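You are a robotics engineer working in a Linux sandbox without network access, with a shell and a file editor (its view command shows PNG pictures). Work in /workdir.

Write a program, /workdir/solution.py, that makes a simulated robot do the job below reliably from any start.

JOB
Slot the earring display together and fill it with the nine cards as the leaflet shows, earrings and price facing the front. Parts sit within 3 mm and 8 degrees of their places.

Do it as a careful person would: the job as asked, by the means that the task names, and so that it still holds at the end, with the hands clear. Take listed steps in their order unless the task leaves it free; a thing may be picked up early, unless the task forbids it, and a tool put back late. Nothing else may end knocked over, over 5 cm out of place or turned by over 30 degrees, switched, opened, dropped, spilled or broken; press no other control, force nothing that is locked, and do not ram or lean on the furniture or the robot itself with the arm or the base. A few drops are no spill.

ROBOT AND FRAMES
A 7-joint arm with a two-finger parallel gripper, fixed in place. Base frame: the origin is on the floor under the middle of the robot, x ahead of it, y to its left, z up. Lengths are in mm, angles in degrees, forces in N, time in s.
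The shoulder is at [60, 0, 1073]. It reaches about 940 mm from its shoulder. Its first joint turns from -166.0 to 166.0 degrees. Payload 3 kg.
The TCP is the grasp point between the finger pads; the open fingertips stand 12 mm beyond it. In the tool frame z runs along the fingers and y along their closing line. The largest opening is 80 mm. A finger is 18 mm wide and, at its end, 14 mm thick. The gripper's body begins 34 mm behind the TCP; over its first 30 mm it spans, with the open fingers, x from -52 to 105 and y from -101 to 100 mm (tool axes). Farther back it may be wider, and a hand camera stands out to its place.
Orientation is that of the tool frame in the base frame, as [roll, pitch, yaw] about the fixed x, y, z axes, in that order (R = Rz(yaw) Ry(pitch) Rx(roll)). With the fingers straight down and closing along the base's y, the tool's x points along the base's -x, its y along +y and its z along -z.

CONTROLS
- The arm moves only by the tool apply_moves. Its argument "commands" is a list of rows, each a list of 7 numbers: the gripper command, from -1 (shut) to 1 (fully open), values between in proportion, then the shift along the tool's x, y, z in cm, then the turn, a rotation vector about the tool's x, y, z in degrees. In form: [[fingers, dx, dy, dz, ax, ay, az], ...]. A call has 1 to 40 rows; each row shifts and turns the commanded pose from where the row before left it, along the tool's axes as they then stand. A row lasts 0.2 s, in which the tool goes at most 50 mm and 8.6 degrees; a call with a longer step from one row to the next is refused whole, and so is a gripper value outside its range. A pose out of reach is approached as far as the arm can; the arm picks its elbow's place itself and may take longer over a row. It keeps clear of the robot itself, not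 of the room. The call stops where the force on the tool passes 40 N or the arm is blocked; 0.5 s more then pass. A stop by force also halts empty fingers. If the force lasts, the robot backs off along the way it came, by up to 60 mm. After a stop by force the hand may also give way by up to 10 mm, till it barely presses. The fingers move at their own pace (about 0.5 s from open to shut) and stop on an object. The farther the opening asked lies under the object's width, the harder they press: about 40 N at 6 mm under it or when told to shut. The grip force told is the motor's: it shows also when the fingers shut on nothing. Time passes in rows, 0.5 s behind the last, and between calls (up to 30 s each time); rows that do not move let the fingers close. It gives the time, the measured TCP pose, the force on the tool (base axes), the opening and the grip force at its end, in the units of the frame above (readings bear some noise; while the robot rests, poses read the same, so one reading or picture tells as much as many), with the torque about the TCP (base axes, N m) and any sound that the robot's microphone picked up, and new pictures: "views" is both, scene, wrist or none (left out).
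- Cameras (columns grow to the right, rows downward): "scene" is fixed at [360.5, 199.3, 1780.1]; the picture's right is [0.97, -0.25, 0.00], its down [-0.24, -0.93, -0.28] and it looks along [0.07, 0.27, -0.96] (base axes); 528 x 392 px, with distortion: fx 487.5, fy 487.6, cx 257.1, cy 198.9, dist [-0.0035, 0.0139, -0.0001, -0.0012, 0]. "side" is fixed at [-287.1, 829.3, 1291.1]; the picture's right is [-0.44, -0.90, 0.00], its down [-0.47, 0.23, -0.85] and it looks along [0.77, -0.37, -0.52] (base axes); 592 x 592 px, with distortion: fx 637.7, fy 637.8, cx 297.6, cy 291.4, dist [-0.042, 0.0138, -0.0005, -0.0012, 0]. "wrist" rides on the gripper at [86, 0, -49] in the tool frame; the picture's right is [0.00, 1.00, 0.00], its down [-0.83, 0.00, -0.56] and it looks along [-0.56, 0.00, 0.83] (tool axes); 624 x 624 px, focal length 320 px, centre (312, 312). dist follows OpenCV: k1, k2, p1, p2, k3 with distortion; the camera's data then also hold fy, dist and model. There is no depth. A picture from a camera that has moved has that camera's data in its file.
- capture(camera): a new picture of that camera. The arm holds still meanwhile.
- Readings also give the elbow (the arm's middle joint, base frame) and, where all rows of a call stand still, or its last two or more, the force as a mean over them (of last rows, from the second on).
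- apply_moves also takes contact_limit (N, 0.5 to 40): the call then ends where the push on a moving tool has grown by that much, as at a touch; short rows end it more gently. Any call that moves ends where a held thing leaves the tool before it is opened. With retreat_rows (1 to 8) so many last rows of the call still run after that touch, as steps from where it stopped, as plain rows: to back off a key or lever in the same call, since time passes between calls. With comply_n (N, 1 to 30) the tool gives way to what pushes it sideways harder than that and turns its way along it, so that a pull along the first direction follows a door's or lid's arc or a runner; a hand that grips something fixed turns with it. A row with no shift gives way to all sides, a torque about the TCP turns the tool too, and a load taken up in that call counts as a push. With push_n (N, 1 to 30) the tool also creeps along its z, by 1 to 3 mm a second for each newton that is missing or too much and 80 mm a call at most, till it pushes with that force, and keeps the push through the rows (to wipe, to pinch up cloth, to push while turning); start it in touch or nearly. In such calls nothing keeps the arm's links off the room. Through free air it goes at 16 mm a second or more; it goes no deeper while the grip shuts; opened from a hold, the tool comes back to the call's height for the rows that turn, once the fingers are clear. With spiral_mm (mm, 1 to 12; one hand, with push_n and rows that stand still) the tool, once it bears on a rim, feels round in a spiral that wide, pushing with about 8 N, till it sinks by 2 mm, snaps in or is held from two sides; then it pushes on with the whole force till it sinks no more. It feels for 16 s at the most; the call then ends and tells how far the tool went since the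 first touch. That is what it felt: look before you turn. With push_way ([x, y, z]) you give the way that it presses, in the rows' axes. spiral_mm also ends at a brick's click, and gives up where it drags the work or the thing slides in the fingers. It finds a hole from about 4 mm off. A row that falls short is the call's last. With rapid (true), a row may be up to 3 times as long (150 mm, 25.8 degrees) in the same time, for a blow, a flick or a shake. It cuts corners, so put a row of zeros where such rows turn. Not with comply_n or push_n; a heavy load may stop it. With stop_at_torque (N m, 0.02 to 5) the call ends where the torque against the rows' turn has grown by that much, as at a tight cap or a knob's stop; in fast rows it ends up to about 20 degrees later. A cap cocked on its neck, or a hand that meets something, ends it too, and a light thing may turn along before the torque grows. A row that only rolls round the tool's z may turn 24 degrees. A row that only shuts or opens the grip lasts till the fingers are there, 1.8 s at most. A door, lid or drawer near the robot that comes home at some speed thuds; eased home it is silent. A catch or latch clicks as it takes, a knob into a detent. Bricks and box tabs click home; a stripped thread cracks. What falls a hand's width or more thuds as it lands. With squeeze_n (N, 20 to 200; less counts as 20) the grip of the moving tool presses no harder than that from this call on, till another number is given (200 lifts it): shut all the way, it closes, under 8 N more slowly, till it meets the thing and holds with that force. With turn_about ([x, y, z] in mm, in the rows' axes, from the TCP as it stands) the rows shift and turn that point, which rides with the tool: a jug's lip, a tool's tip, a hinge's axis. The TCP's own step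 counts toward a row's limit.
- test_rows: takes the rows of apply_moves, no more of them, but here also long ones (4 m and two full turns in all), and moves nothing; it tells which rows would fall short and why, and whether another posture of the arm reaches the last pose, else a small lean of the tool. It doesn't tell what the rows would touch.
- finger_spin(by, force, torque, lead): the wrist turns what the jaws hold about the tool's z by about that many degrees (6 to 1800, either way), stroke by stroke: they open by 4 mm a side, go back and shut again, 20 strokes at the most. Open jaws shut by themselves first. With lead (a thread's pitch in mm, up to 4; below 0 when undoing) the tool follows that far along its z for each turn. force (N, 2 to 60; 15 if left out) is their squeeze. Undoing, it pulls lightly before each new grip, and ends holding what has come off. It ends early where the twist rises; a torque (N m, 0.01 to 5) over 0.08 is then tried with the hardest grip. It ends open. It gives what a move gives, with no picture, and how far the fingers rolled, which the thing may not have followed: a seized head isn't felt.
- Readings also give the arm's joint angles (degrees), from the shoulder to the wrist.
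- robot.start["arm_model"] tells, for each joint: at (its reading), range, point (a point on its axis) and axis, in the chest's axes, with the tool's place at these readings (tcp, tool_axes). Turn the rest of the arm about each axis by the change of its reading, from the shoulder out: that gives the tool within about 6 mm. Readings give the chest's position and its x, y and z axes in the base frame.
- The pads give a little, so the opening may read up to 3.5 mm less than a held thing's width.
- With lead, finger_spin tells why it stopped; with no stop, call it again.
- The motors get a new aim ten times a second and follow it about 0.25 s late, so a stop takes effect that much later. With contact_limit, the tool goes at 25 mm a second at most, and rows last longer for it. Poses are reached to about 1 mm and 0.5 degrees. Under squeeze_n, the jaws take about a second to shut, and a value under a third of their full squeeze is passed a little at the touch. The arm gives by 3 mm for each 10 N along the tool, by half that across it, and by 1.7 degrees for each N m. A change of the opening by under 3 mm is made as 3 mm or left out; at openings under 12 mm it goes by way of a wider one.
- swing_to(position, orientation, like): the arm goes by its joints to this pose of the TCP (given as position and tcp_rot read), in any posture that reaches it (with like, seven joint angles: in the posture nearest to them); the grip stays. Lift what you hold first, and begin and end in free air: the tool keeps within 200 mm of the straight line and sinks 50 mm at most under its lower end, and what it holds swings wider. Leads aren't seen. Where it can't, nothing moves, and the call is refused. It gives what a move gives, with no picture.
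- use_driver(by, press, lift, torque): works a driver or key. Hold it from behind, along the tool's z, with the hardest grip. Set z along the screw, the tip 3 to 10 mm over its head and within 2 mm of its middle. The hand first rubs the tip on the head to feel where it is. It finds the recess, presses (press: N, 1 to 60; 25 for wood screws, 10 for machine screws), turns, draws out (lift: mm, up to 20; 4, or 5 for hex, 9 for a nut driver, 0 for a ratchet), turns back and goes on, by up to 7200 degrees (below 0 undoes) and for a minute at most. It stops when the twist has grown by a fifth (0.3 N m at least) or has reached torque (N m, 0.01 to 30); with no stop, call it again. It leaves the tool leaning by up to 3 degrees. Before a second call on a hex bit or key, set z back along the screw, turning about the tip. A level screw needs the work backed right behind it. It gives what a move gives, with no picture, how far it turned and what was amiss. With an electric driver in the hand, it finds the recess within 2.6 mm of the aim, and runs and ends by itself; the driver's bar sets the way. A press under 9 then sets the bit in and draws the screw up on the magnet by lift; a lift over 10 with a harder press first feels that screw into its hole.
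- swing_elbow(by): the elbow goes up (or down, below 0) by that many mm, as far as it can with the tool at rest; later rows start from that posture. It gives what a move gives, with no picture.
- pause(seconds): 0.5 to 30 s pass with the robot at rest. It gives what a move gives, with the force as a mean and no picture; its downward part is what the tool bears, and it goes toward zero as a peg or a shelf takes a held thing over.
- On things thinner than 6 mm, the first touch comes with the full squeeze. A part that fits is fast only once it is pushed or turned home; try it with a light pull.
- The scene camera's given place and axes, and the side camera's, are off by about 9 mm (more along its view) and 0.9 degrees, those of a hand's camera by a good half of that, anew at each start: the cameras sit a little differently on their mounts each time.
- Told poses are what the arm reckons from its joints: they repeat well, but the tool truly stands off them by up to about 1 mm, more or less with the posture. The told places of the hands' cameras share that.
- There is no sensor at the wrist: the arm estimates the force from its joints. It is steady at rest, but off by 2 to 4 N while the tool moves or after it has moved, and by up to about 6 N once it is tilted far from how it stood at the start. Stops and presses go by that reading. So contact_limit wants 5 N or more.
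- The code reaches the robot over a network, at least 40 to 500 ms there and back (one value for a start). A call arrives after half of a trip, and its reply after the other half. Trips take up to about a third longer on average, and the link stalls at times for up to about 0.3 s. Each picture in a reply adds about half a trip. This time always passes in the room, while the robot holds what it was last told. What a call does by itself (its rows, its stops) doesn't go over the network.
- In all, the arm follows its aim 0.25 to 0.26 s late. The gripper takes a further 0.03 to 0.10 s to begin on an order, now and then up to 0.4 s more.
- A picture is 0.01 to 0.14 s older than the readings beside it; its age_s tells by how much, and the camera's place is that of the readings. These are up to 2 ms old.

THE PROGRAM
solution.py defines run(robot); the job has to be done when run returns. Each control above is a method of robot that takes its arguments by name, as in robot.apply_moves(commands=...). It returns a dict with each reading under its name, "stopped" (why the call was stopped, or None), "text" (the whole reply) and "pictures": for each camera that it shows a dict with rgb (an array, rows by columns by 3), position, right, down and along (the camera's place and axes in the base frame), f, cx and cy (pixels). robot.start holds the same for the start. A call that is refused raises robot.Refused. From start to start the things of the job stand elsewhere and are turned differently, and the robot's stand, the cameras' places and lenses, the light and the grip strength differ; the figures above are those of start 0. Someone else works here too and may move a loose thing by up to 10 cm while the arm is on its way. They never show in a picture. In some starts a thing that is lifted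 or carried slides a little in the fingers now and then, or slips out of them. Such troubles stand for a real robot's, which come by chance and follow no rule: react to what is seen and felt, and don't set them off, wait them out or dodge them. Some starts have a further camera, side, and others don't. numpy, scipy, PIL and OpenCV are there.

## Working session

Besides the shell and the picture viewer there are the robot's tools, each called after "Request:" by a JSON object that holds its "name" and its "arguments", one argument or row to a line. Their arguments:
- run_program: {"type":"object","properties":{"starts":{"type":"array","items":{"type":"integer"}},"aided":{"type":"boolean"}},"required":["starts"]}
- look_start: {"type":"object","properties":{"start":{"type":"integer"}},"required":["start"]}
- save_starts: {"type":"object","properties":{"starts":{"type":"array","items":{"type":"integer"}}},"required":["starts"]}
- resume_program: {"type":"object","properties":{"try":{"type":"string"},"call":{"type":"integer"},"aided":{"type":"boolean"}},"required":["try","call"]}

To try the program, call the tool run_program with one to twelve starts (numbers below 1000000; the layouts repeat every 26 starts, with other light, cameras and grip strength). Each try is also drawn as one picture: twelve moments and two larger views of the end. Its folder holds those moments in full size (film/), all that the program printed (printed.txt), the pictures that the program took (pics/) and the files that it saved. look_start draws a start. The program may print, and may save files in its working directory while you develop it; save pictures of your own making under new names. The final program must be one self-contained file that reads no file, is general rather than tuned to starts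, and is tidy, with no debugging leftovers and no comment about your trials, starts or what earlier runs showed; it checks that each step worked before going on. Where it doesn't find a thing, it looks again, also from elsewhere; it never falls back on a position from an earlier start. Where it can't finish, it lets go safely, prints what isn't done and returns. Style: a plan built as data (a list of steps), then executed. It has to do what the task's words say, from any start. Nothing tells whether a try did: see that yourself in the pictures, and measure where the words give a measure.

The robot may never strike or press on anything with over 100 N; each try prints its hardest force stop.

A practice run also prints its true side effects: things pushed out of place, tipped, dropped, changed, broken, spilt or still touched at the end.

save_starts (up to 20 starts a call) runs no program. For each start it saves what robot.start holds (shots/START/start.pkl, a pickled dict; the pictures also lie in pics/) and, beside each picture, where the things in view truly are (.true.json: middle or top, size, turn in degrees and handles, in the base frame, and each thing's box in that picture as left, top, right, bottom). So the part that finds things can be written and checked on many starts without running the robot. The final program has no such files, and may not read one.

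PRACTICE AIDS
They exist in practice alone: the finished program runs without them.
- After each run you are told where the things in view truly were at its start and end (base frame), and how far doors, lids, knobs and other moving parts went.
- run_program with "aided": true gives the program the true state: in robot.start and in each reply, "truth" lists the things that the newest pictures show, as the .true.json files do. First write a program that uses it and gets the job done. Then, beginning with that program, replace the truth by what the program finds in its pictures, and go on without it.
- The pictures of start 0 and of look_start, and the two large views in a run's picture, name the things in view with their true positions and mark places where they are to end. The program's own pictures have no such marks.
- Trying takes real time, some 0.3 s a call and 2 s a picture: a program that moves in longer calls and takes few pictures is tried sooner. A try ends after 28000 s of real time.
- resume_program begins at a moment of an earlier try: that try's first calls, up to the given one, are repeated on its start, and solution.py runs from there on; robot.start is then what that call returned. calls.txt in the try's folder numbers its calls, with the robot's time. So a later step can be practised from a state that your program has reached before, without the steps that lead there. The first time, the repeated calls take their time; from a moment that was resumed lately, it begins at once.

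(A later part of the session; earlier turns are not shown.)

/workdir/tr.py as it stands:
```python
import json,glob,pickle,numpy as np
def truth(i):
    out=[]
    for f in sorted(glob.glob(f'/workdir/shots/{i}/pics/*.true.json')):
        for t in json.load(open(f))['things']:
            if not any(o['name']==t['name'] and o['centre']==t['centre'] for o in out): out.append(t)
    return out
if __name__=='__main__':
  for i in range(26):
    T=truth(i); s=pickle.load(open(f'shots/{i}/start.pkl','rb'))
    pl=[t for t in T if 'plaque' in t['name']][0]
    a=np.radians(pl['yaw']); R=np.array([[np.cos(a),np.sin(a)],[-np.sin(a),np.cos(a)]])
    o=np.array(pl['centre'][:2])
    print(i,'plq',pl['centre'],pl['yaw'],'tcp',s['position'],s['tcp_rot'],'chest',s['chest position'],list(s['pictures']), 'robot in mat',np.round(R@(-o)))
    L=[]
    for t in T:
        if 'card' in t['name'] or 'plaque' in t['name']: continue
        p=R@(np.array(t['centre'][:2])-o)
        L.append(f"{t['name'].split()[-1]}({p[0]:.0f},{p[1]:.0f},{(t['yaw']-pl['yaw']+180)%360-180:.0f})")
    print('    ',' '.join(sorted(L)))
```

```bash
cd /workdir; grep PROBE runs/006_start0/printed.txt | sed 's/the force on the tool changed.*got//' ; python3 - <<'E'
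import pickle, numpy as np, cv2
from scipy.spatial.transform import Rotation as Rot
from PIL import Image
ims=[]
for n in ('h0','h1'):
    d=pickle.load(open(f'runs/006_start0/{n}.pkl','rb')); w=d['pictures']['side']
    R=Rot.from_euler('xyz',d['tcp_rot'],degrees=True).as_matrix(); p=np.array(d['position'])
    def proj(P):
        q=(P-np.array(w['position']))@np.array([w['right'],w['down'],w['along']]).T
        x=q[...,:2]/q[...,2:]; r2=(x**2).sum(-1,keepdims=True); k=w['dist']; x=x*(1+k[0]*r2+k[1]*r2**2)
        return (x*w['f']+[w['cx'],w['cy']]).astype(np.float32)
    A=np.arange(-130,130,0.35);B=np.arange(-220,40,0.35)
    ax=R[:,0] if n=='h0' else R[:,1]
    q=proj(p+A[None,:,None]*ax+B[:,None,None]*R[:,2]); im=cv2.remap(w['rgb'],q[...,0],q[...,1],cv2.INTER_CUBIC)
    for a in range(-120,130,20): im[::5,int((a+130)/.35)]=(0,200,255); cv2.putText(im,str(a),(int((a+130)/.35),12),0,.4,(255,0,0))
    for b in range(-200,40,20): im[int((b+220)/.35),::5]=(0,200,255); cv2.putText(im,str(b),(0,int((b+220)/.35)),0,.4,(255,0,0))
    ims.append(im)
Image.fromarray(np.hstack(ims)).save('v1.png')
E
```

```text
PROBE 0 0 0 tcp above base 12.5 stopped in row 3:  [-0.5, 0.6, 1.1] [-0.23, 0.1, -0.04] [45.5, 45.9, 6.4, 94.6, -7.4, 39.8, 10.5]
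PROBE 0 -15 0 tcp above base 14.5 stopped in row 5:  [0.2, 1.2, 0.0] [-0.27, 0.02, -0.07] [47.9, 42.3, 2.9, 106.5, -10.9, 16.7, 15.0]
PROBE 0 -25 0 tcp above base 14.9 stopped in row 7:  [-1.2, -0.9, 3.6] [-0.32, 0.05, -0.02] [52.9, 42.5, -3.3, 111.8, -13.5, 0.8, 19.1]
PROBE 0 -35 0 tcp above base 15.1 stopped in row 9:  [0.5, 1.8, 0.7] [-0.25, 0.09, -0.18] [61.8, 45.4, -12.9, 115.1, -11.5, -15.0, 22.9]
PROBE 0 -45 0 tcp above base 32.5 stopped in row 8:  [1.0, 0.7, 1.1] [-0.43, 0.11, 0.11] [68.1, 47.3, -18.8, 117.9, -6.0, -27.8, 22.3]
PROBE 90 0 -15 tcp above base 18.9 stopped in row 4:  [-0.6, -0.6, 1.0] [0.11, -0.03, -0.01] [37.2, 54.8, 18.6, 76.7, -15.1, 66.4, -76.5]
PROBE 90 0 -25 tcp above base 23.5 stopped in row 4:  [-0.7, -0.8, -0.1] [0.19, -0.1, 0.05] [39.8, 62.9, 18.3, 60.1, -13.4, 84.0, -78.3]
PROBE 90 0 -35 tcp above base 30.2 stopped in row 5:  [-0.2, 0.1, 0.0] [-0.03, 0.1, -0.13] [45.8, 79.4, 15.7, 27.4, -11.4, 106.6, -81.8]
PROBE 170 30 0 tcp above base 15.2 stopped in row 4:  [-0.7, 0.9, 1.6] [-0.23, -0.14, 0.05] [46.3, 43.3, -0.6, 105.6, -70.8, 5.4, -99.6]
PROBE 170 45 0 tcp above base 15.0 stopped in row 6:  [-0.5, 0.9, 1.3] [-0.48, 0.04, 0.0] [54.0, 44.1, -5.8, 99.2, -131.9, 10.2, -34.1]
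PROBE 170 55 0 tcp above base 16.7 stopped in row 8:  [-0.4, 1.8, -0.8] [-0.33, -0.12, -0.24] [51.1, 42.3, 0.2, 104.4, -145.8, 24.3, -22.4]
PROBE 170 65 0 tcp above base 28.2 stopped in row 8:  [0.4, 0.4, 1.6] [-0.44, 0.05, 0.05] [51.5, 40.5, 1.9, 110.2, -152.4, 38.2, -15.8]
```

View /workdir/v1.png

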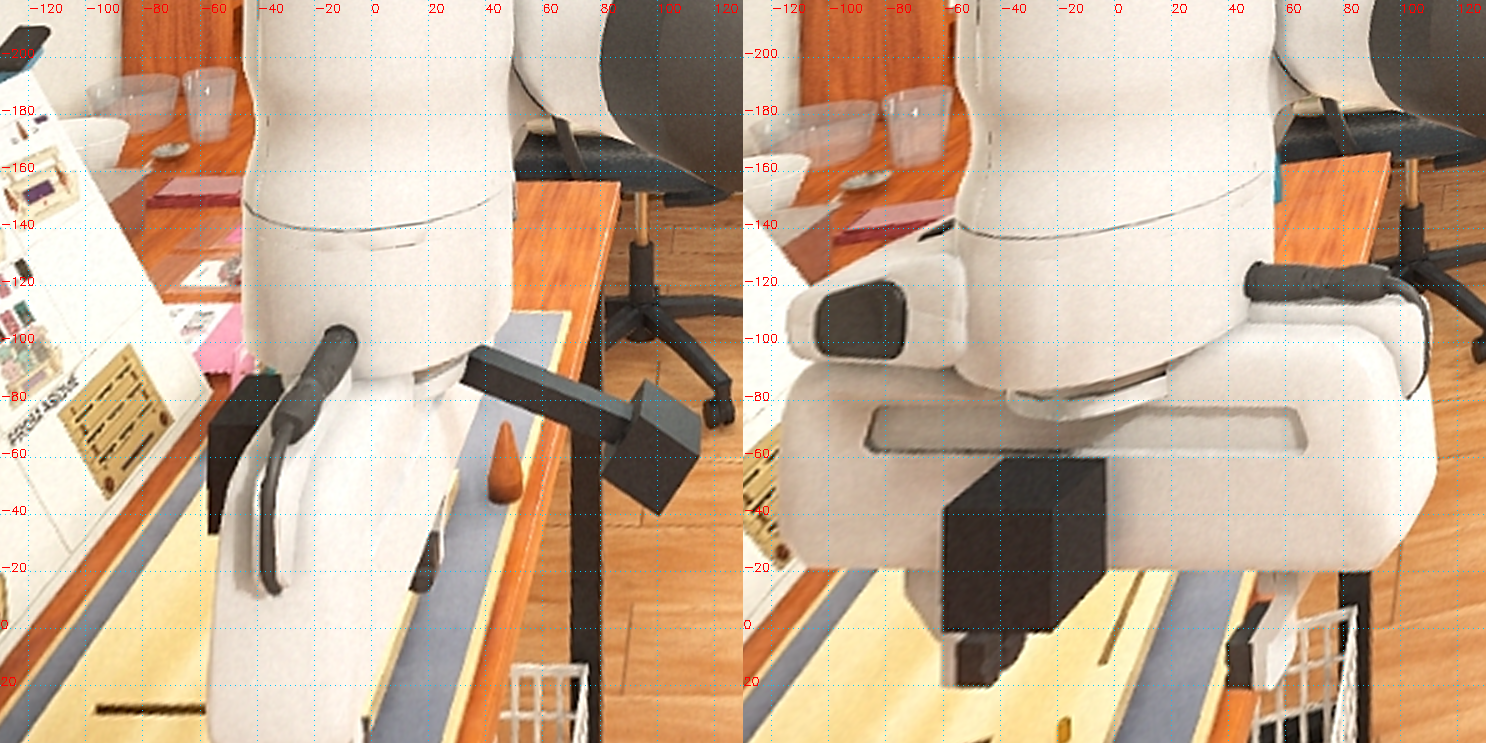

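```bash
cd /workdir; mkdir -p src; cat > src/a_geom.py <<'E'
"""Slots the earring display together and fills it with the nine cards.

Every part is found by fitting its outline to pictures of the hand camera. It is measured again
in the fingers over its place, set in by feel, and checked in a picture before the next step.
Poses are 4 x 4 matrices. The tray's frame has its origin under the middle of the display's
base, x to the display's right, y to its back and z up. Lengths are in mm, angles in degrees.
"""
from dataclasses import dataclass
from itertools import product

import cv2
import numpy as np
from numpy.linalg import inv, norm
from scipy.signal import fftconvolve
from scipy.spatial.transform import Rotation


# ---------------------------------------------------------------- poses

def pose(rotation=np.eye(3), place=(0, 0, 0)):
    T = np.eye(4)
    T[:3, :3], T[:3, 3] = rotation, place
    return T


def shift(x=0.0, y=0.0, z=0.0):
    return pose(place=(x, y, z))


def spin(x=0.0, y=0.0, z=0.0):
    return pose(Rotation.from_rotvec([x, y, z], degrees=True).as_matrix())


def twist(six):
    return shift(*six[:3]) @ spin(*six[3:6])


def rotvec(T):
    return Rotation.from_matrix(T[:3, :3]).as_rotvec(degrees=True)


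def apply(T, points):
    return np.asarray(points, float) @ T[:3, :3].T + T[:3, 3]


def heading(vector):
    return np.degrees(np.arctan2(vector[1], vector[0]))


def wrap(angle):
    return (angle + 180) % 360 - 180


def between(a, b):
    return np.degrees(np.arccos(np.clip(np.dot(a, b) / norm(a) / norm(b), -1, 1)))


def span(reach, step):
    """Evenly spaced values from -reach to reach, 0 among them."""
    return np.arange(-round(reach / step), round(reach / step) + 1) * step


def grid(*axes):
    return np.stack(np.meshgrid(*axes, indexing="ij"), -1).reshape(-1, len(axes)).astype(float)


def box(x, y, z):
    """Two opposite corners; a single number stands for that much to either side."""
    return np.array([sorted(a) if np.ndim(a) else (-a, a) for a in (x, y, z)], float).T


# ---------------------------------------------------------------- the kit

class Shape:
    """A kind of part, with its origin in the middle of its foot, x along it and -y its front.

    edges:  (end, end, normal of one face, normal of the other)
    boxes:  its bulk, for what it hides and what the hand must keep off
    spots:  (point, normal) where its colour shows
    holder: the box of the rack it is delivered in
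    """

    def __init__(self, name, colour, edges, boxes, spots, width, holder=None, smooth=False):
        self.name, self.colour, self.width = name, colour, width
        self.holder, self.smooth = holder, smooth
        self.edges, self.boxes = np.array(edges, float), np.array(boxes)
        self.spots = np.array(spots, float)
        self.corners = np.unique(self.edges[:, :2].reshape(-1, 3), axis=0)
        self.middle = (self.corners.min(0) + self.corners.max(0)) / 2
        self.radius = norm(self.corners - self.middle, axis=1).max()

    def samples(self, step):
        """Points along the edges, with their direction and the normals of both faces."""
        rows = []
        for a, b, n1, n2 in self.edges:
            length = norm(b - a)
            count = max(1, round(length / step))
            rows += [(a + (b - a) * (i + 0.5) / count, (b - a) / length, n1, n2)
                     for i in range(count)]
        return np.array(rows).transpose(1, 0, 2)


def prism(profile, thickness):
    """Edges of a board whose outline runs anticlockwise in x and z."""
    p = np.array(profile, float)
    along = np.roll(p, -1, 0) - p
    out = np.c_[along[:, 1], 0 * along[:, 0], -along[:, 0]] / norm(along, axis=1)[:, None]
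    h, edges = thickness / 2, []
    for i, (x, z) in enumerate(p):
        x2, z2 = p[i] + along[i]
        edges += [((x, s * h, z), (x2, s * h, z2), out[i], (0, s, 0)) for s in (-1, 1)]
        edges.append(((x, -h, z), (x, h, z), out[i - 1], out[i]))
    return edges


def board(length, thickness, height):
    x = length / 2
    return prism([(-x, 0), (x, 0), (x, height), (-x, height)], thickness)


def slot(x, y, z, dx, dy):
    p = [(x + i * dx / 2, y + j * dy / 2, z) for i, j in ((-1, -1), (1, -1), (1, 1), (-1, 1))]
    return [(p[i - 1], p[i], (0, 0, 1), (0, 0, 1)) for i in range(4)]


def lathe(profile, facets=24):
    """Edges of a round thing whose outline (radius, z) runs from its foot to its top."""
    def at(k, r, z):
        a = 2 * np.pi * k / facets
        return np.array([r * np.cos(a), r * np.sin(a), z])

    steps = np.diff(profile, axis=0)
    out = [(0, -1)] + [np.array([dz, -dr]) / np.hypot(dr, dz) for dr, dz in steps] + [(0, 1)]
    edges = []
    for k, (i, p) in product(range(facets), enumerate(profile)):
        edges.append((at(k, *p), at(k + 1, *p), at(k + 0.5, *out[i]), at(k + 0.5, *out[i + 1])))
        if i:
            edges.append((at(k, *profile[i - 1]), at(k, *p),
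                          at(k - 0.5, *out[i]), at(k + 0.5, *out[i])))
    return edges


def face_spots(points, thickness):
    return [((x, s * thickness / 2, z), (0, s, 0)) for x, z in points for s in (-1, 1)]


def top_spots(points, z):
    return [((x, y, z), (0, 0, 1)) for x, y in points]


BASE = Shape(
    "base", "wood",
    board(250, 170, 14) + slot(-90, 15, 13, 6.9, 91.4) + slot(90, 15, 13, 6.9, 91.4)
    + slot(0, -68, 13, 111.4, 4.9),
    [box(125, 85, (0, 14))],
    top_spots(product((-115, -40, 40, 115), (-50, 75)), 14), 170)
SIDE = Shape(
    "side", "brown",
    prism([(-45, 0), (45, 0), (45, 10), (60, 10), (60, 92), (49.5, 92), (49.5, 86), (26.5, 86),
           (26.5, 92), (20, 92), (20, 62), (9.5, 62), (9.5, 56), (-13.5, 56), (-13.5, 62),
           (-20, 62), (-20, 32), (-30.5, 32), (-30.5, 26), (-53.5, 26), (-53.5, 32), (-60, 32),
           (-60, 10), (-45, 10)], 6),
    [box(45, 3, (0, 26)), box(60, 3, (10, 26)), box((-20, 60), 3, (10, 56)),
     box((20, 60), 3, (10, 86))]
    + [box(x, 3, (z - 8, z)) for x, z in (((-60, -53.5), 32), ((-30.5, -20), 32),
                                          ((-20, -13.5), 62), ((9.5, 20), 62),
                                          ((20, 26.5), 92), ((49.5, 60), 92))],
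    face_spots([(-52, 19), (-30, 19), (-12, 49), (10, 49), (0, 25), (28, 79), (52, 79), (52, 50),
                (52, 22)], 6) + top_spots([(38, 0)], 86)
    + [((60, 0, z), (1, 0, 0)) for z in (25, 50, 75)],
    6, holder=box(62, 10, (0, 10)))
RAIL = Shape(
    "rail", "wood",
    board(230, 22, 20) + [e for x in (-70, 0, 70) for e in slot(x, 0, 19.3, 53.2, 2.6)],
    [box(115, 11, (0, 20))],
    top_spots(product((-108, -70, -35, 35, 70, 108), (-6, 6)), 20)
    + face_spots([(x, 11) for x in (-105, -35, 35, 105)], 22), 22)
CONE = Shape(
    "cone", "brown", lathe([(12.5, 0), (12.5, 12), (3.4, 48), (2.0, 50)]),
    [box(10.5, 10.5, (0, 18)), box(7.5, 7.5, (18, 34)), box(4, 4, (34, 50))],
    [((r * c, r * s, z), (c, s, 0.1)) for r, z in ((8, 7), (7, 20), (3, 36))
     for c, s in ((1, 0), (0, 1), (-1, 0), (0, -1))], 25, smooth=True)
PLAQUE = Shape(
    "plaque", "purple", board(110, 4, 34), [box(55, 2, (0, 34))],
    face_spots([(x, 30) for x in (-50, -25, 0, 25, 50)], 4)
    + top_spots([(x, 0) for x in (-45, -25, 25, 45)], 34), 4, holder=box(60, 8, (0, 10)))
CARDS = {colour: Shape(
    colour + " card", colour, board(52, 1.6, 72), [box(26, 0.8, (0, 72))],
    face_spots([(-22, 68), (0, 69), (22, 68), (-22, 54), (22, 54), (0, 52), (0, 20)], 1.6)
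    + [((26 * s, 0, z), (s, 0, 0)) for z in (20, 40, 60) for s in (-1, 1)],
    1.6, holder=box(38, 8, (0, 12))) for colour in ("pink", "teal", "black")}

# Hue, saturation and value ranges. A hue range may pass through 0.
COLOURS = {
    "mat": ((195, 260), (0.08, 0.60), (0.10, 0.85)),
    "wood": ((27, 75), (0.12, 0.75), (0.28, 1.0)),
    "brown": ((355, 33), (0.42, 1.0), (0.10, 1.0)),
    "pink": ((300, 355), (0.14, 0.80), (0.25, 1.0)),
    "teal": ((155, 200), (0.28, 1.0), (0.12, 1.0)),
    "purple": ((255, 320), (0.25, 1.0), (0.10, 1.0)),
    "black": ((0, 360), (0.0, 0.45), (0.0, 0.36)),
}


def colour_mask(rgb, colour):
    h, s, v = cv2.split(cv2.cvtColor(cv2.GaussianBlur(rgb.astype(np.float32) / 255, (0, 0), 0.8),
                                     cv2.COLOR_RGB2HSV))
    (h0, h1), (s0, s1), (v0, v1) = COLOURS[colour]
    hue = (h >= h0) & (h <= h1) if h0 < h1 else (h >= h0) | (h <= h1)
    return hue & (s >= s0) & (s <= s1) & (v >= v0) & (v <= v1 + 0.01)


def finger_boxes(gap):
    g = gap / 2
    return np.array([box(x, (s * (g + y0), s * (g + y1)), z) for s in (-1, 1)
                     for x, y0, y1, z in ((9.3, 0, 14.3, (-5.5, 12)), (10, 7, 20, (-14, -5.5)),
                                          (10.5, 10, 27, (-34, -14)))])


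HAND_BOXES = np.array([
    box(24, 101, (-50, -34)), box(32, 101, (-140, -50)), box((-53, 0), 26, (-90, -45)),
    box((78, 97), 14, (-80, -45)), box((78, 107), 14, (-80, -56)), box((0, 90), 8, (-100, -64)),
    box(50, 55, (-260, -95))])


@dataclass(eq=False)
class Thing:
    """A part at a pose, with the pose of the rack it stands in."""
    shape: Shape
    T: np.ndarray
    racked: bool = False
    quality: float = 0.0

    @property
    def middle(self):
        return apply(self.T, self.shape.middle)

    @property
    def corners(self):
        return apply(self.T, self.shape.corners)

    @property
    def solid(self):
        return self.T, self.shape.boxes
E
cat > src/b_vision.py <<'E'


# ---------------------------------------------------------------- seeing

def told_camera(picture):
    u, _, vt = np.linalg.svd(np.array([picture[k] for k in ("right", "down", "along")]).T)
    return pose(u @ vt, picture["position"])


def blocked(eye, points, solids, margin):
    """Which points have one of the solids, grown by margin, in their line of sight."""
    hit = np.zeros(len(points), bool)
    for T, boxes in solids:
        back = inv(T)
        start = apply(back, eye)
        ray = apply(back, points) - start
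        ray = np.where(np.abs(ray) < 1e-9, 1e-9, ray)[:, None]
        a, b = (boxes[:, 0] - margin - start) / ray, (boxes[:, 1] + margin - start) / ray
        near, far = np.minimum(a, b).max(2), np.maximum(a, b).min(2)
        hit |= ((near < far) & (near < 1) & (far > 0)).any(1)
    return hit


class Shot:
    """A picture of the hand camera; mount corrects the camera's told place."""

    def __init__(self, picture, tool, gap, mount):
        self.rgb, self.f = picture["rgb"], picture["f"]
        self.centre = np.array([picture["cx"], picture["cy"]]) - 0.5
        self.size = np.array(self.rgb.shape[1::-1])
        self.told, self.tool, self.mount = told_camera(picture), tool, mount
        self.fingers = (tool, finger_boxes(gap))
        self.soft = cv2.GaussianBlur(self.rgb.astype(np.float32), (0, 0), 0.7)
        self.cache = {}

    @property
    def camera(self):
        return self.told @ self.mount

    def project(self, points, camera=None):
        camera = self.camera if camera is None else camera
        q = (points - camera[:3, 3]) @ camera[:3, :3]
        return q[..., :2] / np.maximum(q[..., 2:], 1.0) * self.f + self.centre

    def inside(self, pixels, border=4):
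        return ((pixels > border) & (pixels < self.size - 1 - border)).all(-1)

    def lookup(self, image, pixels, *layer):
        x, y = np.moveaxis(np.clip(np.rint(pixels), 0, self.size - 1).astype(int), -1, 0)
        return image[(*layer, y, x)]

    def mask(self, colour):
        if colour not in self.cache:
            self.cache[colour] = colour_mask(self.rgb, colour)
        return self.cache[colour]

    def edge_maps(self):
        """For eight directions: how strong an edge runs that way near each pixel (0 to 1)."""
        if "edges" not in self.cache:
            image = np.log(cv2.GaussianBlur(self.soft, (0, 0), 0.6) + 25)
            gx, gy = (cv2.Sobel(image, cv2.CV_32F, *d) / 4 for d in ((1, 0), (0, 1)))
            xx, yy, xy = (gx * gx).sum(2), (gy * gy).sum(2), (gx * gy).sum(2)
            strength, way = np.sqrt(xx + yy), np.arctan2(2 * xy, xx - yy) / 2 + np.pi / 2
            strength = np.clip((strength - 0.04) / 0.2, 0, 1)
            maps = [strength * np.clip(np.cos(2 * (way - k * np.pi / 8)) * 2.5 - 1.3, 0, 1)
                    for k in range(8)]
            self.cache["edges"] = np.array([cv2.GaussianBlur(
                cv2.dilate(m.astype(np.float32), np.ones((3, 3))), (0, 0), 1.0) for m in maps])
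        return self.cache["edges"]

    def facing(self, shape, points, n1, n2):
        """Which edge points show, by their faces, and which of them lie on the outline."""
        sight = self.camera[:3, 3] - points
        sight /= norm(sight, axis=-1, keepdims=True)
        a, b = (sight * n1).sum(-1), (sight * n2).sum(-1)
        outline = (a > 0) != (b > 0)
        return (outline if shape.smooth else outline | (np.minimum(a, b) > 0.08)), outline

    def open_to_view(self, thing, points, others):
        eye = self.camera[:3, 3]
        rack = [(thing.T, thing.shape.holder[None])] if thing.racked else []
        seen = self.inside(self.project(points))
        seen &= ~blocked(eye, points, [self.fingers] + others + rack, 1.2)
        return seen if thing.shape.smooth else seen & ~blocked(eye, points, [thing.solid], -0.75 if
                                                               thing.shape.width > 2 else -0.3)

    def match(self, thing, others, reach):
        """Looks across the thing's edges for the picture's own, up to reach pixels away.

        Gives the edge points in the thing's frame, the pixels found, the directions across,
        which were found, and which lie on the outline.
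        """
        shape = thing.shape
        local, along, n1, n2 = shape.samples(np.clip(shape.radius / 25, 1.5, 3.0))
        R = thing.T[:3, :3].T
        points = apply(thing.T, local)
        shown, outline = self.facing(shape, points, n1 @ R, n2 @ R)
        shown[shown] = self.open_to_view(thing, points[shown], others)
        local, points, along = local[shown], points[shown], along[shown] @ R
        if not len(local):
            return local, np.zeros((0, 2)), np.zeros((0, 2)), shown[shown], shown[shown]
        pixels = self.project(points)
        way = self.project(points + 0.1 * along) - pixels
        way /= norm(way, axis=1, keepdims=True) + 1e-9
        across = way[:, ::-1] * (-1, 1)
        t = span(reach + 1, 0.5)
        line = pixels[:, None] + t[:, None] * across[:, None]
        profile = sum(cv2.remap(self.soft, (line + k * way[:, None]).astype(np.float32), None,
                                cv2.INTER_LINEAR, borderMode=cv2.BORDER_REPLICATE)
                      for k in (-1, 0, 1)) / 3
        slope, t = norm(profile[:, 2:] - profile[:, :-2], axis=2), t[2:-2]
        a, b, c = slope[:, :-2], slope[:, 1:-1], slope[:, 2:]
        peaks = np.where((b >= a) & (b >= c), np.sqrt(b) * np.exp(-(t / reach) ** 2 * 0.7), 0)
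        i, k = np.arange(len(b)), peaks.argmax(1)
        a, b, c = a[i, k], b[i, k], c[i, k]
        found = (peaks[i, k] > 0) & (b > 5)
        offset = t[k] + 0.25 * (a - c) / np.minimum(a - 2 * b + c, -1e-6)
        return local, pixels + np.where(found, offset, 0)[:, None] * across, across, found, \
            outline[shown]


def solve(residuals, start, sigmas, softness):
    """Robust least squares for parameters that lie within about sigmas of zero."""
    x, sigmas = np.array(start, float), np.asarray(sigmas, float)
    for _ in range(4):
        r = residuals(x)
        J = np.array([(residuals(x + 0.01 * e) - r) / 0.01 for e in np.eye(len(x))]).T
        w = 1 / (1 + (r / softness) ** 2) / (4 * softness ** 2)
        x -= np.linalg.solve(J.T @ (J * w[:, None]) + np.diag(sigmas ** -2),
                             J.T @ (w * r) + x / sigmas ** 2)
    return x


def fit(thing, shots, others, sigmas, axes=np.eye(4), reaches=(6, 4, 2.5, 2), mount_sigmas=()):
    """The thing, moved so that its edges meet those in the shots, and rated.

    It shifts along and turns about the axes of the given frame, each by about sigmas. With
    mount_sigmas the correction of the camera's mount is fitted too and left in the shots.
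    """
    pivot = pose(axes[:3, :3], thing.middle)
    rest, mount = inv(pivot) @ thing.T, shots[0].mount
    x = np.zeros(6 + len(mount_sigmas))
    result = Thing(thing.shape, thing.T, thing.racked)
    for reach in reaches:
        matches = [shot.match(result, others, reach) for shot in shots]

        def residuals(x):
            T = pivot @ twist(x) @ rest
            fix = mount @ twist(x[6:]) if len(x) > 6 else mount
            return np.concatenate([
                ((shot.project(apply(T, local), shot.told @ fix) - pixels) * across).sum(1)[found]
                for shot, (local, pixels, across, found, _) in zip(shots, matches)])

        x = solve(residuals, x, [*sigmas, *mount_sigmas], max(0.45, reach / 4))
        result.T = pivot @ twist(x) @ rest
        for shot in shots if len(x) > 6 else ():
            shot.mount = mount @ twist(x[6:])
    result.quality = rate(result, shots, others)
    return result


def rate(thing, shots, others):
    """0 to 1: how much of its outline and of its colour the shots show where it should be."""
    hits, colours = [], []
    for shot in shots:
        local, pixels, across, found, outline = shot.match(thing, others, 2.5)
        near = np.abs(((shot.project(apply(thing.T, local)) - pixels) * across).sum(1)) < 1.2
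        layer = np.rint(np.arctan2(across[:, 0], -across[:, 1]) / (np.pi / 8)).astype(int) % 8
        strong = np.clip(shot.lookup(shot.edge_maps(), pixels, layer) * 3, 0, 1)
        hits += list((found * near * strong)[outline])
        points = apply(thing.T, thing.shape.spots[:, 0])
        sight = shot.camera[:3, 3] - points
        shown = (sight * (thing.shape.spots[:, 1] @ thing.T[:3, :3].T)).sum(1) > \
            0.15 * norm(sight, axis=1)
        shown &= shot.open_to_view(thing, points, others)
        colours += list(shot.lookup(shot.mask(thing.shape.colour), shot.project(points))[shown])
    if len(hits) < 12:
        return 0.0
    return float(np.mean(hits) * min(1, (sum(colours) + 0.5) / (0.8 * len(colours) + 0.5)))


def rank(shape, shot, turns, places, racked=False, keep=400):
    """The best of all poses that a turn and a place make, as (score, pose), best first."""
    local, along, n1, n2 = shape.samples(max(6.0, shape.radius / 8))
    if racked:
        free = local[:, 2] > shape.holder[1, 2] + 1
        local, along, n1, n2 = local[free], along[free], n1[free], n2[free]
    places = places[shot.inside(shot.project(places), -40)]
    eye, best = shot.camera[:3, 3], []
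    for turn in turns:
        R = turn[:3, :3].T
        points = places[:, None] + apply(turn, shape.spots[:, 0])
        sight = eye - points
        shown = (sight * (shape.spots[:, 1] @ R)).sum(2) > 0.1 * norm(sight, axis=2)
        pixels = shot.project(points)
        shown &= shot.inside(pixels)
        colour = (shot.lookup(shot.mask(shape.colour), pixels) & shown).sum(1) / \
            np.maximum(shown.sum(1), 2.5)
        likely = np.flatnonzero(colour > 0.55)
        for part in np.array_split(likely, len(likely) // 2000 + 1):
            points = places[part, None] + apply(turn, local)
            shown, _ = shot.facing(shape, points, n1 @ R, n2 @ R)
            row, column = np.nonzero(shown)
            pixels = shot.project(points[shown])
            way = shot.project(points[shown] + 0.5 * (along @ R)[column]) - pixels
            layer = np.rint(np.arctan2(way[:, 1], way[:, 0]) / (np.pi / 8)).astype(int) % 8
            edge = shot.lookup(shot.edge_maps(), pixels, layer) * shot.inside(pixels)
            score = np.bincount(row, edge, len(part)) / np.maximum(shown.sum(1), 1)
            score *= 0.5 + 0.5 * colour[part]
            best += [(score[i], shift(*places[part[i]]) @ turn) for i in np.argsort(-score)[:keep]]
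    return sorted(best, key=lambda b: -b[0])


def distinct(ranked, shape, apart, count):
    """The first poses of a ranking that differ by more than apart at the shape's corners."""
    chosen, marks = [], []
    ends = np.array([shape.middle, shape.middle + (0, 0, 20)])
    for _, T in ranked[:3000]:
        mark = apply(T, ends)
        if all(norm(mark - m, axis=1).max() > apart for m in marks):
            chosen.append(T)
            marks.append(mark)
            if len(chosen) == count:
                break
    return chosen


TRAY_X, TRAY_Y = (-392, 392), (-130, 112)
TABLE_DROP = 9


def find_tray(picture):
    """Roughly the tray's frame and how well it fits, from a fixed camera's picture.

    The tray shows as a blue mat with the pale base in its middle and its front to the robot.
    """
    step, camera = 6.0, told_camera(picture)
    masks = [colour_mask(picture["rgb"], c).astype(np.float32) for c in ("mat", "wood")]
    xs = span(1100, step)
    offsets = grid(span(450, step), span(450, step))
    side = len(span(450, step))

    def seen_from_above(z):
        q = apply(inv(camera), grid(xs, xs, [z]))
        flat = q[:, :2] / np.maximum(q[:, 2:], 1)
        r2 = np.minimum((flat ** 2).sum(1, keepdims=True), 1)
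        k = picture.get("dist", (0, 0))
        pixels = flat * (1 + k[0] * r2 + k[1] * r2 ** 2) * picture["f"] \
            + (picture["cx"], picture["cy"])
        pixels = pixels.reshape(len(xs), len(xs), 2).astype(np.float32)
        return [cv2.remap(m, pixels, None, cv2.INTER_LINEAR) for m in masks]

    def best_at(z, yaws):
        mat, wood = seen_from_above(z)
        results = []
        for yaw in yaws:
            u, v = (offsets @ spin(z=yaw)[:2, :2]).T.reshape(2, side, side)
            out = np.maximum(np.abs(u) - TRAY_X[1], np.maximum(TRAY_Y[0] - v, v - TRAY_Y[1])) + 5
            base = (np.abs(u) < 125) & (np.abs(v) < 85)
            on_mat = 1.0 * (out < 0) - 2.5 * base - 2.0 * ((out > 0) & (out < 40))
            on_wood = 1.0 * base - 1.0 * ((np.abs(u) < 150) & (out < 0) & ~base)
            score = fftconvolve(mat, on_mat[::-1, ::-1], "same") \
                + fftconvolve(wood, on_wood[::-1, ::-1], "same")
            i, j = np.unravel_index(score.argmax(), score.shape)
            T = shift(xs[i], xs[j], z) @ spin(z=yaw)
            if T[:2, 1] @ T[:2, 3] > 0:
                results.append((score[i, j] / (out < 0).sum(), yaw, T))
        return max(results, key=lambda r: r[0], default=(0, 0, np.eye(4)))

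    _, yaw, _ = max((best_at(z, range(0, 360, 6)) for z in (650, 800)), key=lambda r: r[0])
    score, _, T = max((best_at(z, yaw + span(4.5, 1.5)) for z in range(550, 951, 20)),
                      key=lambda r: r[0])
    return T, score
E
cat src/a_geom.py src/b_vision.py > dev/lib.py
cat > dev/t1.py <<'E'
import sys,time; sys.path[:0]=['.','dev']
from lib import *
import pickle
from tr import truth
for i in range(26):
    s=pickle.load(open(f'shots/{i}/start.pkl','rb')); pl=[t for t in truth(i) if 'plaque' in t['name']][0]
    D=shift(*pl['centre'][:2],759)@spin(z=pl['yaw'])@shift(-275,55,0)
    out=[]
    for c in ('scene','side'):
        t=time.time(); T,sc=find_tray(s['pictures'][c]); E=inv(D)@T
        out.append(f"{c} {E[:3,3].round(0)} {rotvec(E)[2]:.1f} sc {sc:.2f} {time.time()-t:.1f}s")
    print(i,*out)
E
python3 dev/t1.py
```

```text
0 scene [ 1.  3. 31.] -0.0 sc 0.47 2.3s side [-33. -14.  31.] -0.0 sc 0.25 2.7s
1 scene [-9. -6. -9.] -0.0 sc 0.63 2.7s side [-73. -35.  51.] -0.0 sc 0.19 2.7s
2 scene [ 5.  7. 31.] -0.0 sc 0.46 2.8s side [ 892. -235.  191.] 1.5 sc 0.19 2.7s
3 scene [-9. -5. -9.] -0.0 sc 0.52 3.1s side [-76. -30.  51.] -0.0 sc 0.19 2.8s
4 scene [ -2. -18.  11.] -0.0 sc 0.30 3.1s side [-257.  228. -209.] -1.5 sc 0.32 3.0s
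5 scene [ -1. -27.  11.] -0.0 sc 0.57 3.0s side [-18.   7.  -9.] -0.0 sc 0.25 3.1s
6 scene [-2.  0. 31.] -0.0 sc 0.44 2.9s side [-49.  -4.  31.] -0.0 sc 0.23 2.8s
7 scene [-1.  3. 11.] -0.0 sc 0.57 2.8s side [ 8. -6. 11.] -0.0 sc 0.36 2.8s
8 scene [13.  7. 11.] -0.0 sc 0.59 2.8s side [-173.  -61.   71.] -0.0 sc 0.19 2.8s
9 scene [ 1.  3. 31.] -0.0 sc 0.61 2.8s side [ 60. -39.  51.] -0.0 sc 0.28 2.8s
10 scene [ 6. 14. -9.] -0.0 sc 0.50 3.2s side [ 49. -37.  51.] -0.0 sc 0.22 3.2s
11 scene [ 7.  8. 31.] -0.0 sc 0.62 3.1s side [-6. 12. -9.] -0.0 sc 0.33 3.0s
12 scene [11.  4. 11.] -0.0 sc 0.58 2.6s side [-303.  217. -169.] -3.0 sc 0.28 2.5s
13 scene [ 3.  7. -9.] -0.0 sc 0.43 2.5s side [-47. -35.  51.] -0.0 sc 0.19 2.5s
14 scene [-13.   3.  11.] -1.5 sc 0.64 2.5s side [29. -6. 11.] -0.0 sc 0.31 2.5s
15 scene [-11.  16.  11.] -0.0 sc 0.50 2.5s side [-253. -421.   11.] 25.5 sc 0.17 2.6s
16 scene [ -9. -15.  11.] -0.0 sc 0.65 2.8s side [42. -6. 31.] -0.0 sc 0.22 2.8s
17 scene [18. 11. -9.] -0.0 sc 0.59 2.6s side [ 35. -40.  51.] -0.0 sc 0.31 2.9s
18 scene [-12.   7.  -9.] -0.0 sc 0.59 2.7s side [-33. -14.  31.] -0.0 sc 0.21 2.8s
19 scene [ 7.  7. 11.] -0.0 sc 0.58 2.8s side [ 66. -44.  51.] -0.0 sc 0.28 3.5s
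20 scene [-16. 716.  31.] -19.5 sc 0.16 2.8s side [-245.  156. -209.] -1.5 sc 0.35 2.8s
21 scene [ 15. -17.  11.] -0.0 sc 0.57 2.9s side [23. -8. 11.] -0.0 sc 0.26 3.0s
22 scene [-12. -23.  11.] -0.0 sc 0.55 3.1s side [-288.  127. -169.] -0.0 sc 0.19 2.9s
23 scene [-18.  -1.  31.] -0.0 sc 0.37 2.8s side [-459. -298.   31.] -9.0 sc 0.19 2.8s
24 scene [-11.  23.  11.] -0.0 sc 0.38 2.8s side [ 57. -20.  51.] -0.0 sc 0.19 2.8s
25 scene [ 221. -329. -209.] -85.5 sc 0.21 2.8s side [ 21. -10.  31.] -0.0 sc 0.19 2.9s
```

```bash
cd /workdir; cat > src/c_arm.py <<'E'


# ---------------------------------------------------------------- moving

DOWN = spin(y=180)
WRIST_MIDDLE = -45.0


def hand(x, y, z, yaw=0.0, pitch=0.0):
    """A pose of the tool, fingers down. At yaw 0 they close along x and the camera looks to +y.

    A positive pitch raises the camera's side of the hand.
    """
    return shift(x, y, z) @ spin(z=yaw + 90) @ DOWN @ spin(y=pitch)


class Arm:
    def __init__(self, robot):
        self.robot, self.mount = robot, np.eye(4)
        self.opening = robot.start["finger_gap"]
        self.read(robot.start)

    def read(self, reply):
        rotation = Rotation.from_euler("xyz", reply["tcp_rot"], degrees=True).as_matrix()
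        self.T = pose(rotation, reply["position"])
        self.gap, self.joints = reply["finger_gap"], reply["joint angles"]
        self.stopped = reply["stopped"]
        return reply

    def yaw_to(self, start, goal):
        """The turn about the vertical that leaves the last joint nearest its middle, and how near."""
        yaw = heading(goal[:3, 1]) - heading(start[:3, 1])
        joint = self.joints[6] + wrap(heading(goal[:3, 3]) - heading(self.T[:3, 3])) \
            - wrap(heading(start[:3, 1]) - heading(self.T[:3, 1]))
        off = wrap(joint - yaw - WRIST_MIDDLE)
        return joint - off - WRIST_MIDDLE, abs(off)

    def rows(self, goals, step=40.0, eased=True):
        path = [self.T]
        for goal in goals:
            start = path[-1]
            yaw, _ = self.yaw_to(start, goal)
            lean = rotvec(inv(start) @ spin(z=-yaw) @ goal)
            way = goal[:3, 3] - start[:3, 3]
            size = max(norm(way) / step, (abs(yaw) + norm(lean)) / 8.0)
            count = max(1, int(np.ceil(size * (1.3 if eased else 1))))
            for t in np.arange(1, count + 1) / count:
                t -= 0.3 * eased * np.sin(2 * np.pi * t) / (2 * np.pi)
                rotation = (spin(z=yaw * t) @ start @ spin(*lean * t))[:3, :3]
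                path.append(pose(rotation, start[:3, 3] + way * t))
        steps = [inv(a) @ b for a, b in zip(path, path[1:])]
        return [[self.opening / 40 - 1, *map(float, s[:3, 3] / 10), *map(float, rotvec(s))]
                for s in steps]

    def send(self, rows, **options):
        for first in range(0, len(rows), 40):
            self.read(self.robot.apply_moves(commands=rows[first:first + 40], **options))
            if self.stopped:
                break
        return not self.stopped

    def move(self, *goals, step=40.0):
        """Goes through the poses in free air; tells whether it got to the last."""
        return self.send(self.rows(goals, step)) and self.is_at(goals[-1])

    def feel(self, goal, limit):
        """Goes slowly to the pose; tells whether it got there without a touch."""
        return self.send(self.rows([goal], 5.0, eased=False), contact_limit=limit)

    def is_at(self, goal):
        miss = inv(goal) @ self.T
        return norm(miss[:3, 3]) < 6 and norm(rotvec(miss)) < 3

    def can_reach(self, *goals):
        reply = self.robot.test_rows(commands=self.rows(goals, 400.0, eased=False)[:40])
        return reply

    def settle(self, goal, tip, within=0.3, tries=5):
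        """Nudges the tool until the point tip (tool frame) is level over its place in the goal."""
        for _ in range(tries):
            miss = apply(goal, tip) - apply(self.T, tip)
            lean = rotvec(goal @ inv(self.T))
            if norm(miss[:2]) < within and abs(miss[2]) < 1 and np.abs(lean).max() < 0.45:
                return
            lean = np.where(np.abs(lean) > 0.25, lean, 0)
            about = shift(*apply(self.T, tip))
            self.move(shift(*0.75 * miss) @ about @ spin(*0.75 * lean) @ inv(about) @ self.T)

    def grip(self, opening):
        self.opening = float(np.clip(opening, 0, 80))
        self.send([[self.opening / 40 - 1, 0, 0, 0, 0, 0, 0]])

    def shot(self):
        picture = self.robot.capture(camera="wrist")["pictures"]["wrist"]
        return Shot(picture, self.T, self.gap, self.mount)
E
cat > dev/hooks.py <<'E'


# ======== development hooks
import pickle as _pk
_n=[0]
_shot=Arm.shot
def _save_shot(self):
    s=_shot(self); _n[0]+=1; s.n=_n[0]
    _pk.dump(dict(pic=dict(rgb=s.rgb,f=s.f,cx=312.,cy=312.,position=s.told[:3,3],right=s.told[:3,0],down=s.told[:3,1],along=s.told[:3,2]),tool=s.tool,gap=self.gap,mount=self.mount),open(f's{_n[0]:03d}.pkl','wb'))
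    return s
Arm.shot=_save_shot
E
cat > dev/explore.py <<'E'

def run(robot):
    arm=Arm(robot)
    D,score=find_tray(robot.start['pictures']['scene'])
    for a in (45,-45):
        if score>0.35: break
        T0=arm.T; r=norm(T0[:2,3])
        arm.move(spin(z=a)@shift(*(T0[:2,3]*(360/r-1)),30)@T0)
        D,score=find_tray(robot.capture(camera='scene')['pictures']['scene']); print('again',score)
    print(score)
    arm.move(D@hand(0,-20,270)); s0=arm.shot()
    ranked=rank(BASE,s0,[D@shift(*-apply(inv(D),[0,0,0])*0)@spin(z=a)-pose(np.zeros((3,3)),D[:3,3])+np.diag([0,0,0,1.]) for a in span(4.5,1.5)],apply(D,grid(span(45,3),span(45,3),span(60,6))))
    fits=[fit(Thing(BASE,T),[s0],[],(10,10,10,1,1,3)) for T in distinct(ranked,BASE,4,4)]
    base=max(fits,key=lambda t:t.quality); print([round(f.quality,2) for f in fits]); D=base.T
    shots=[s0]
    for H in (hand(0,-15,120),hand(0,20,105,0,20),hand(20,0,140,90),hand(10,0,105,90,25),hand(0,10,150,170)):
        arm.move(D@H); shots.append(arm.shot())
    base=fit(base,shots,[],(10,10,10,1,1,3),reaches=(14,10,6,3,2,2),mount_sigmas=(5,5,5,.6,.6,.6))
    arm.mount=shots[0].mount; D=base.T
    print('base',D[:3,3].round(2),rotvec(D).round(2),base.quality,'mount',arm.mount[:3,3].round(2),rotvec(arm.mount).round(2))
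    _pk.dump((D,arm.mount),open('cal.pkl','wb'))
    for H in (hand(0,-20,230),hand(-290,-20,230),hand(-290,-40,150),hand(0,-20,230),hand(250,-30,220),hand(430,-30,200),hand(450,30,150,45),hand(440,40,140,90)):
        arm.move(D@H); arm.shot(); print(arm.joints,arm.stopped)
    print(arm.can_reach(D@hand(440,40,140,90,-30)))
    print(arm.can_reach(D@hand(740,340,140,90,30)))
E
cat src/a_geom.py src/b_vision.py src/c_arm.py dev/hooks.py dev/explore.py > solution.py
```

```text
(no output)
```

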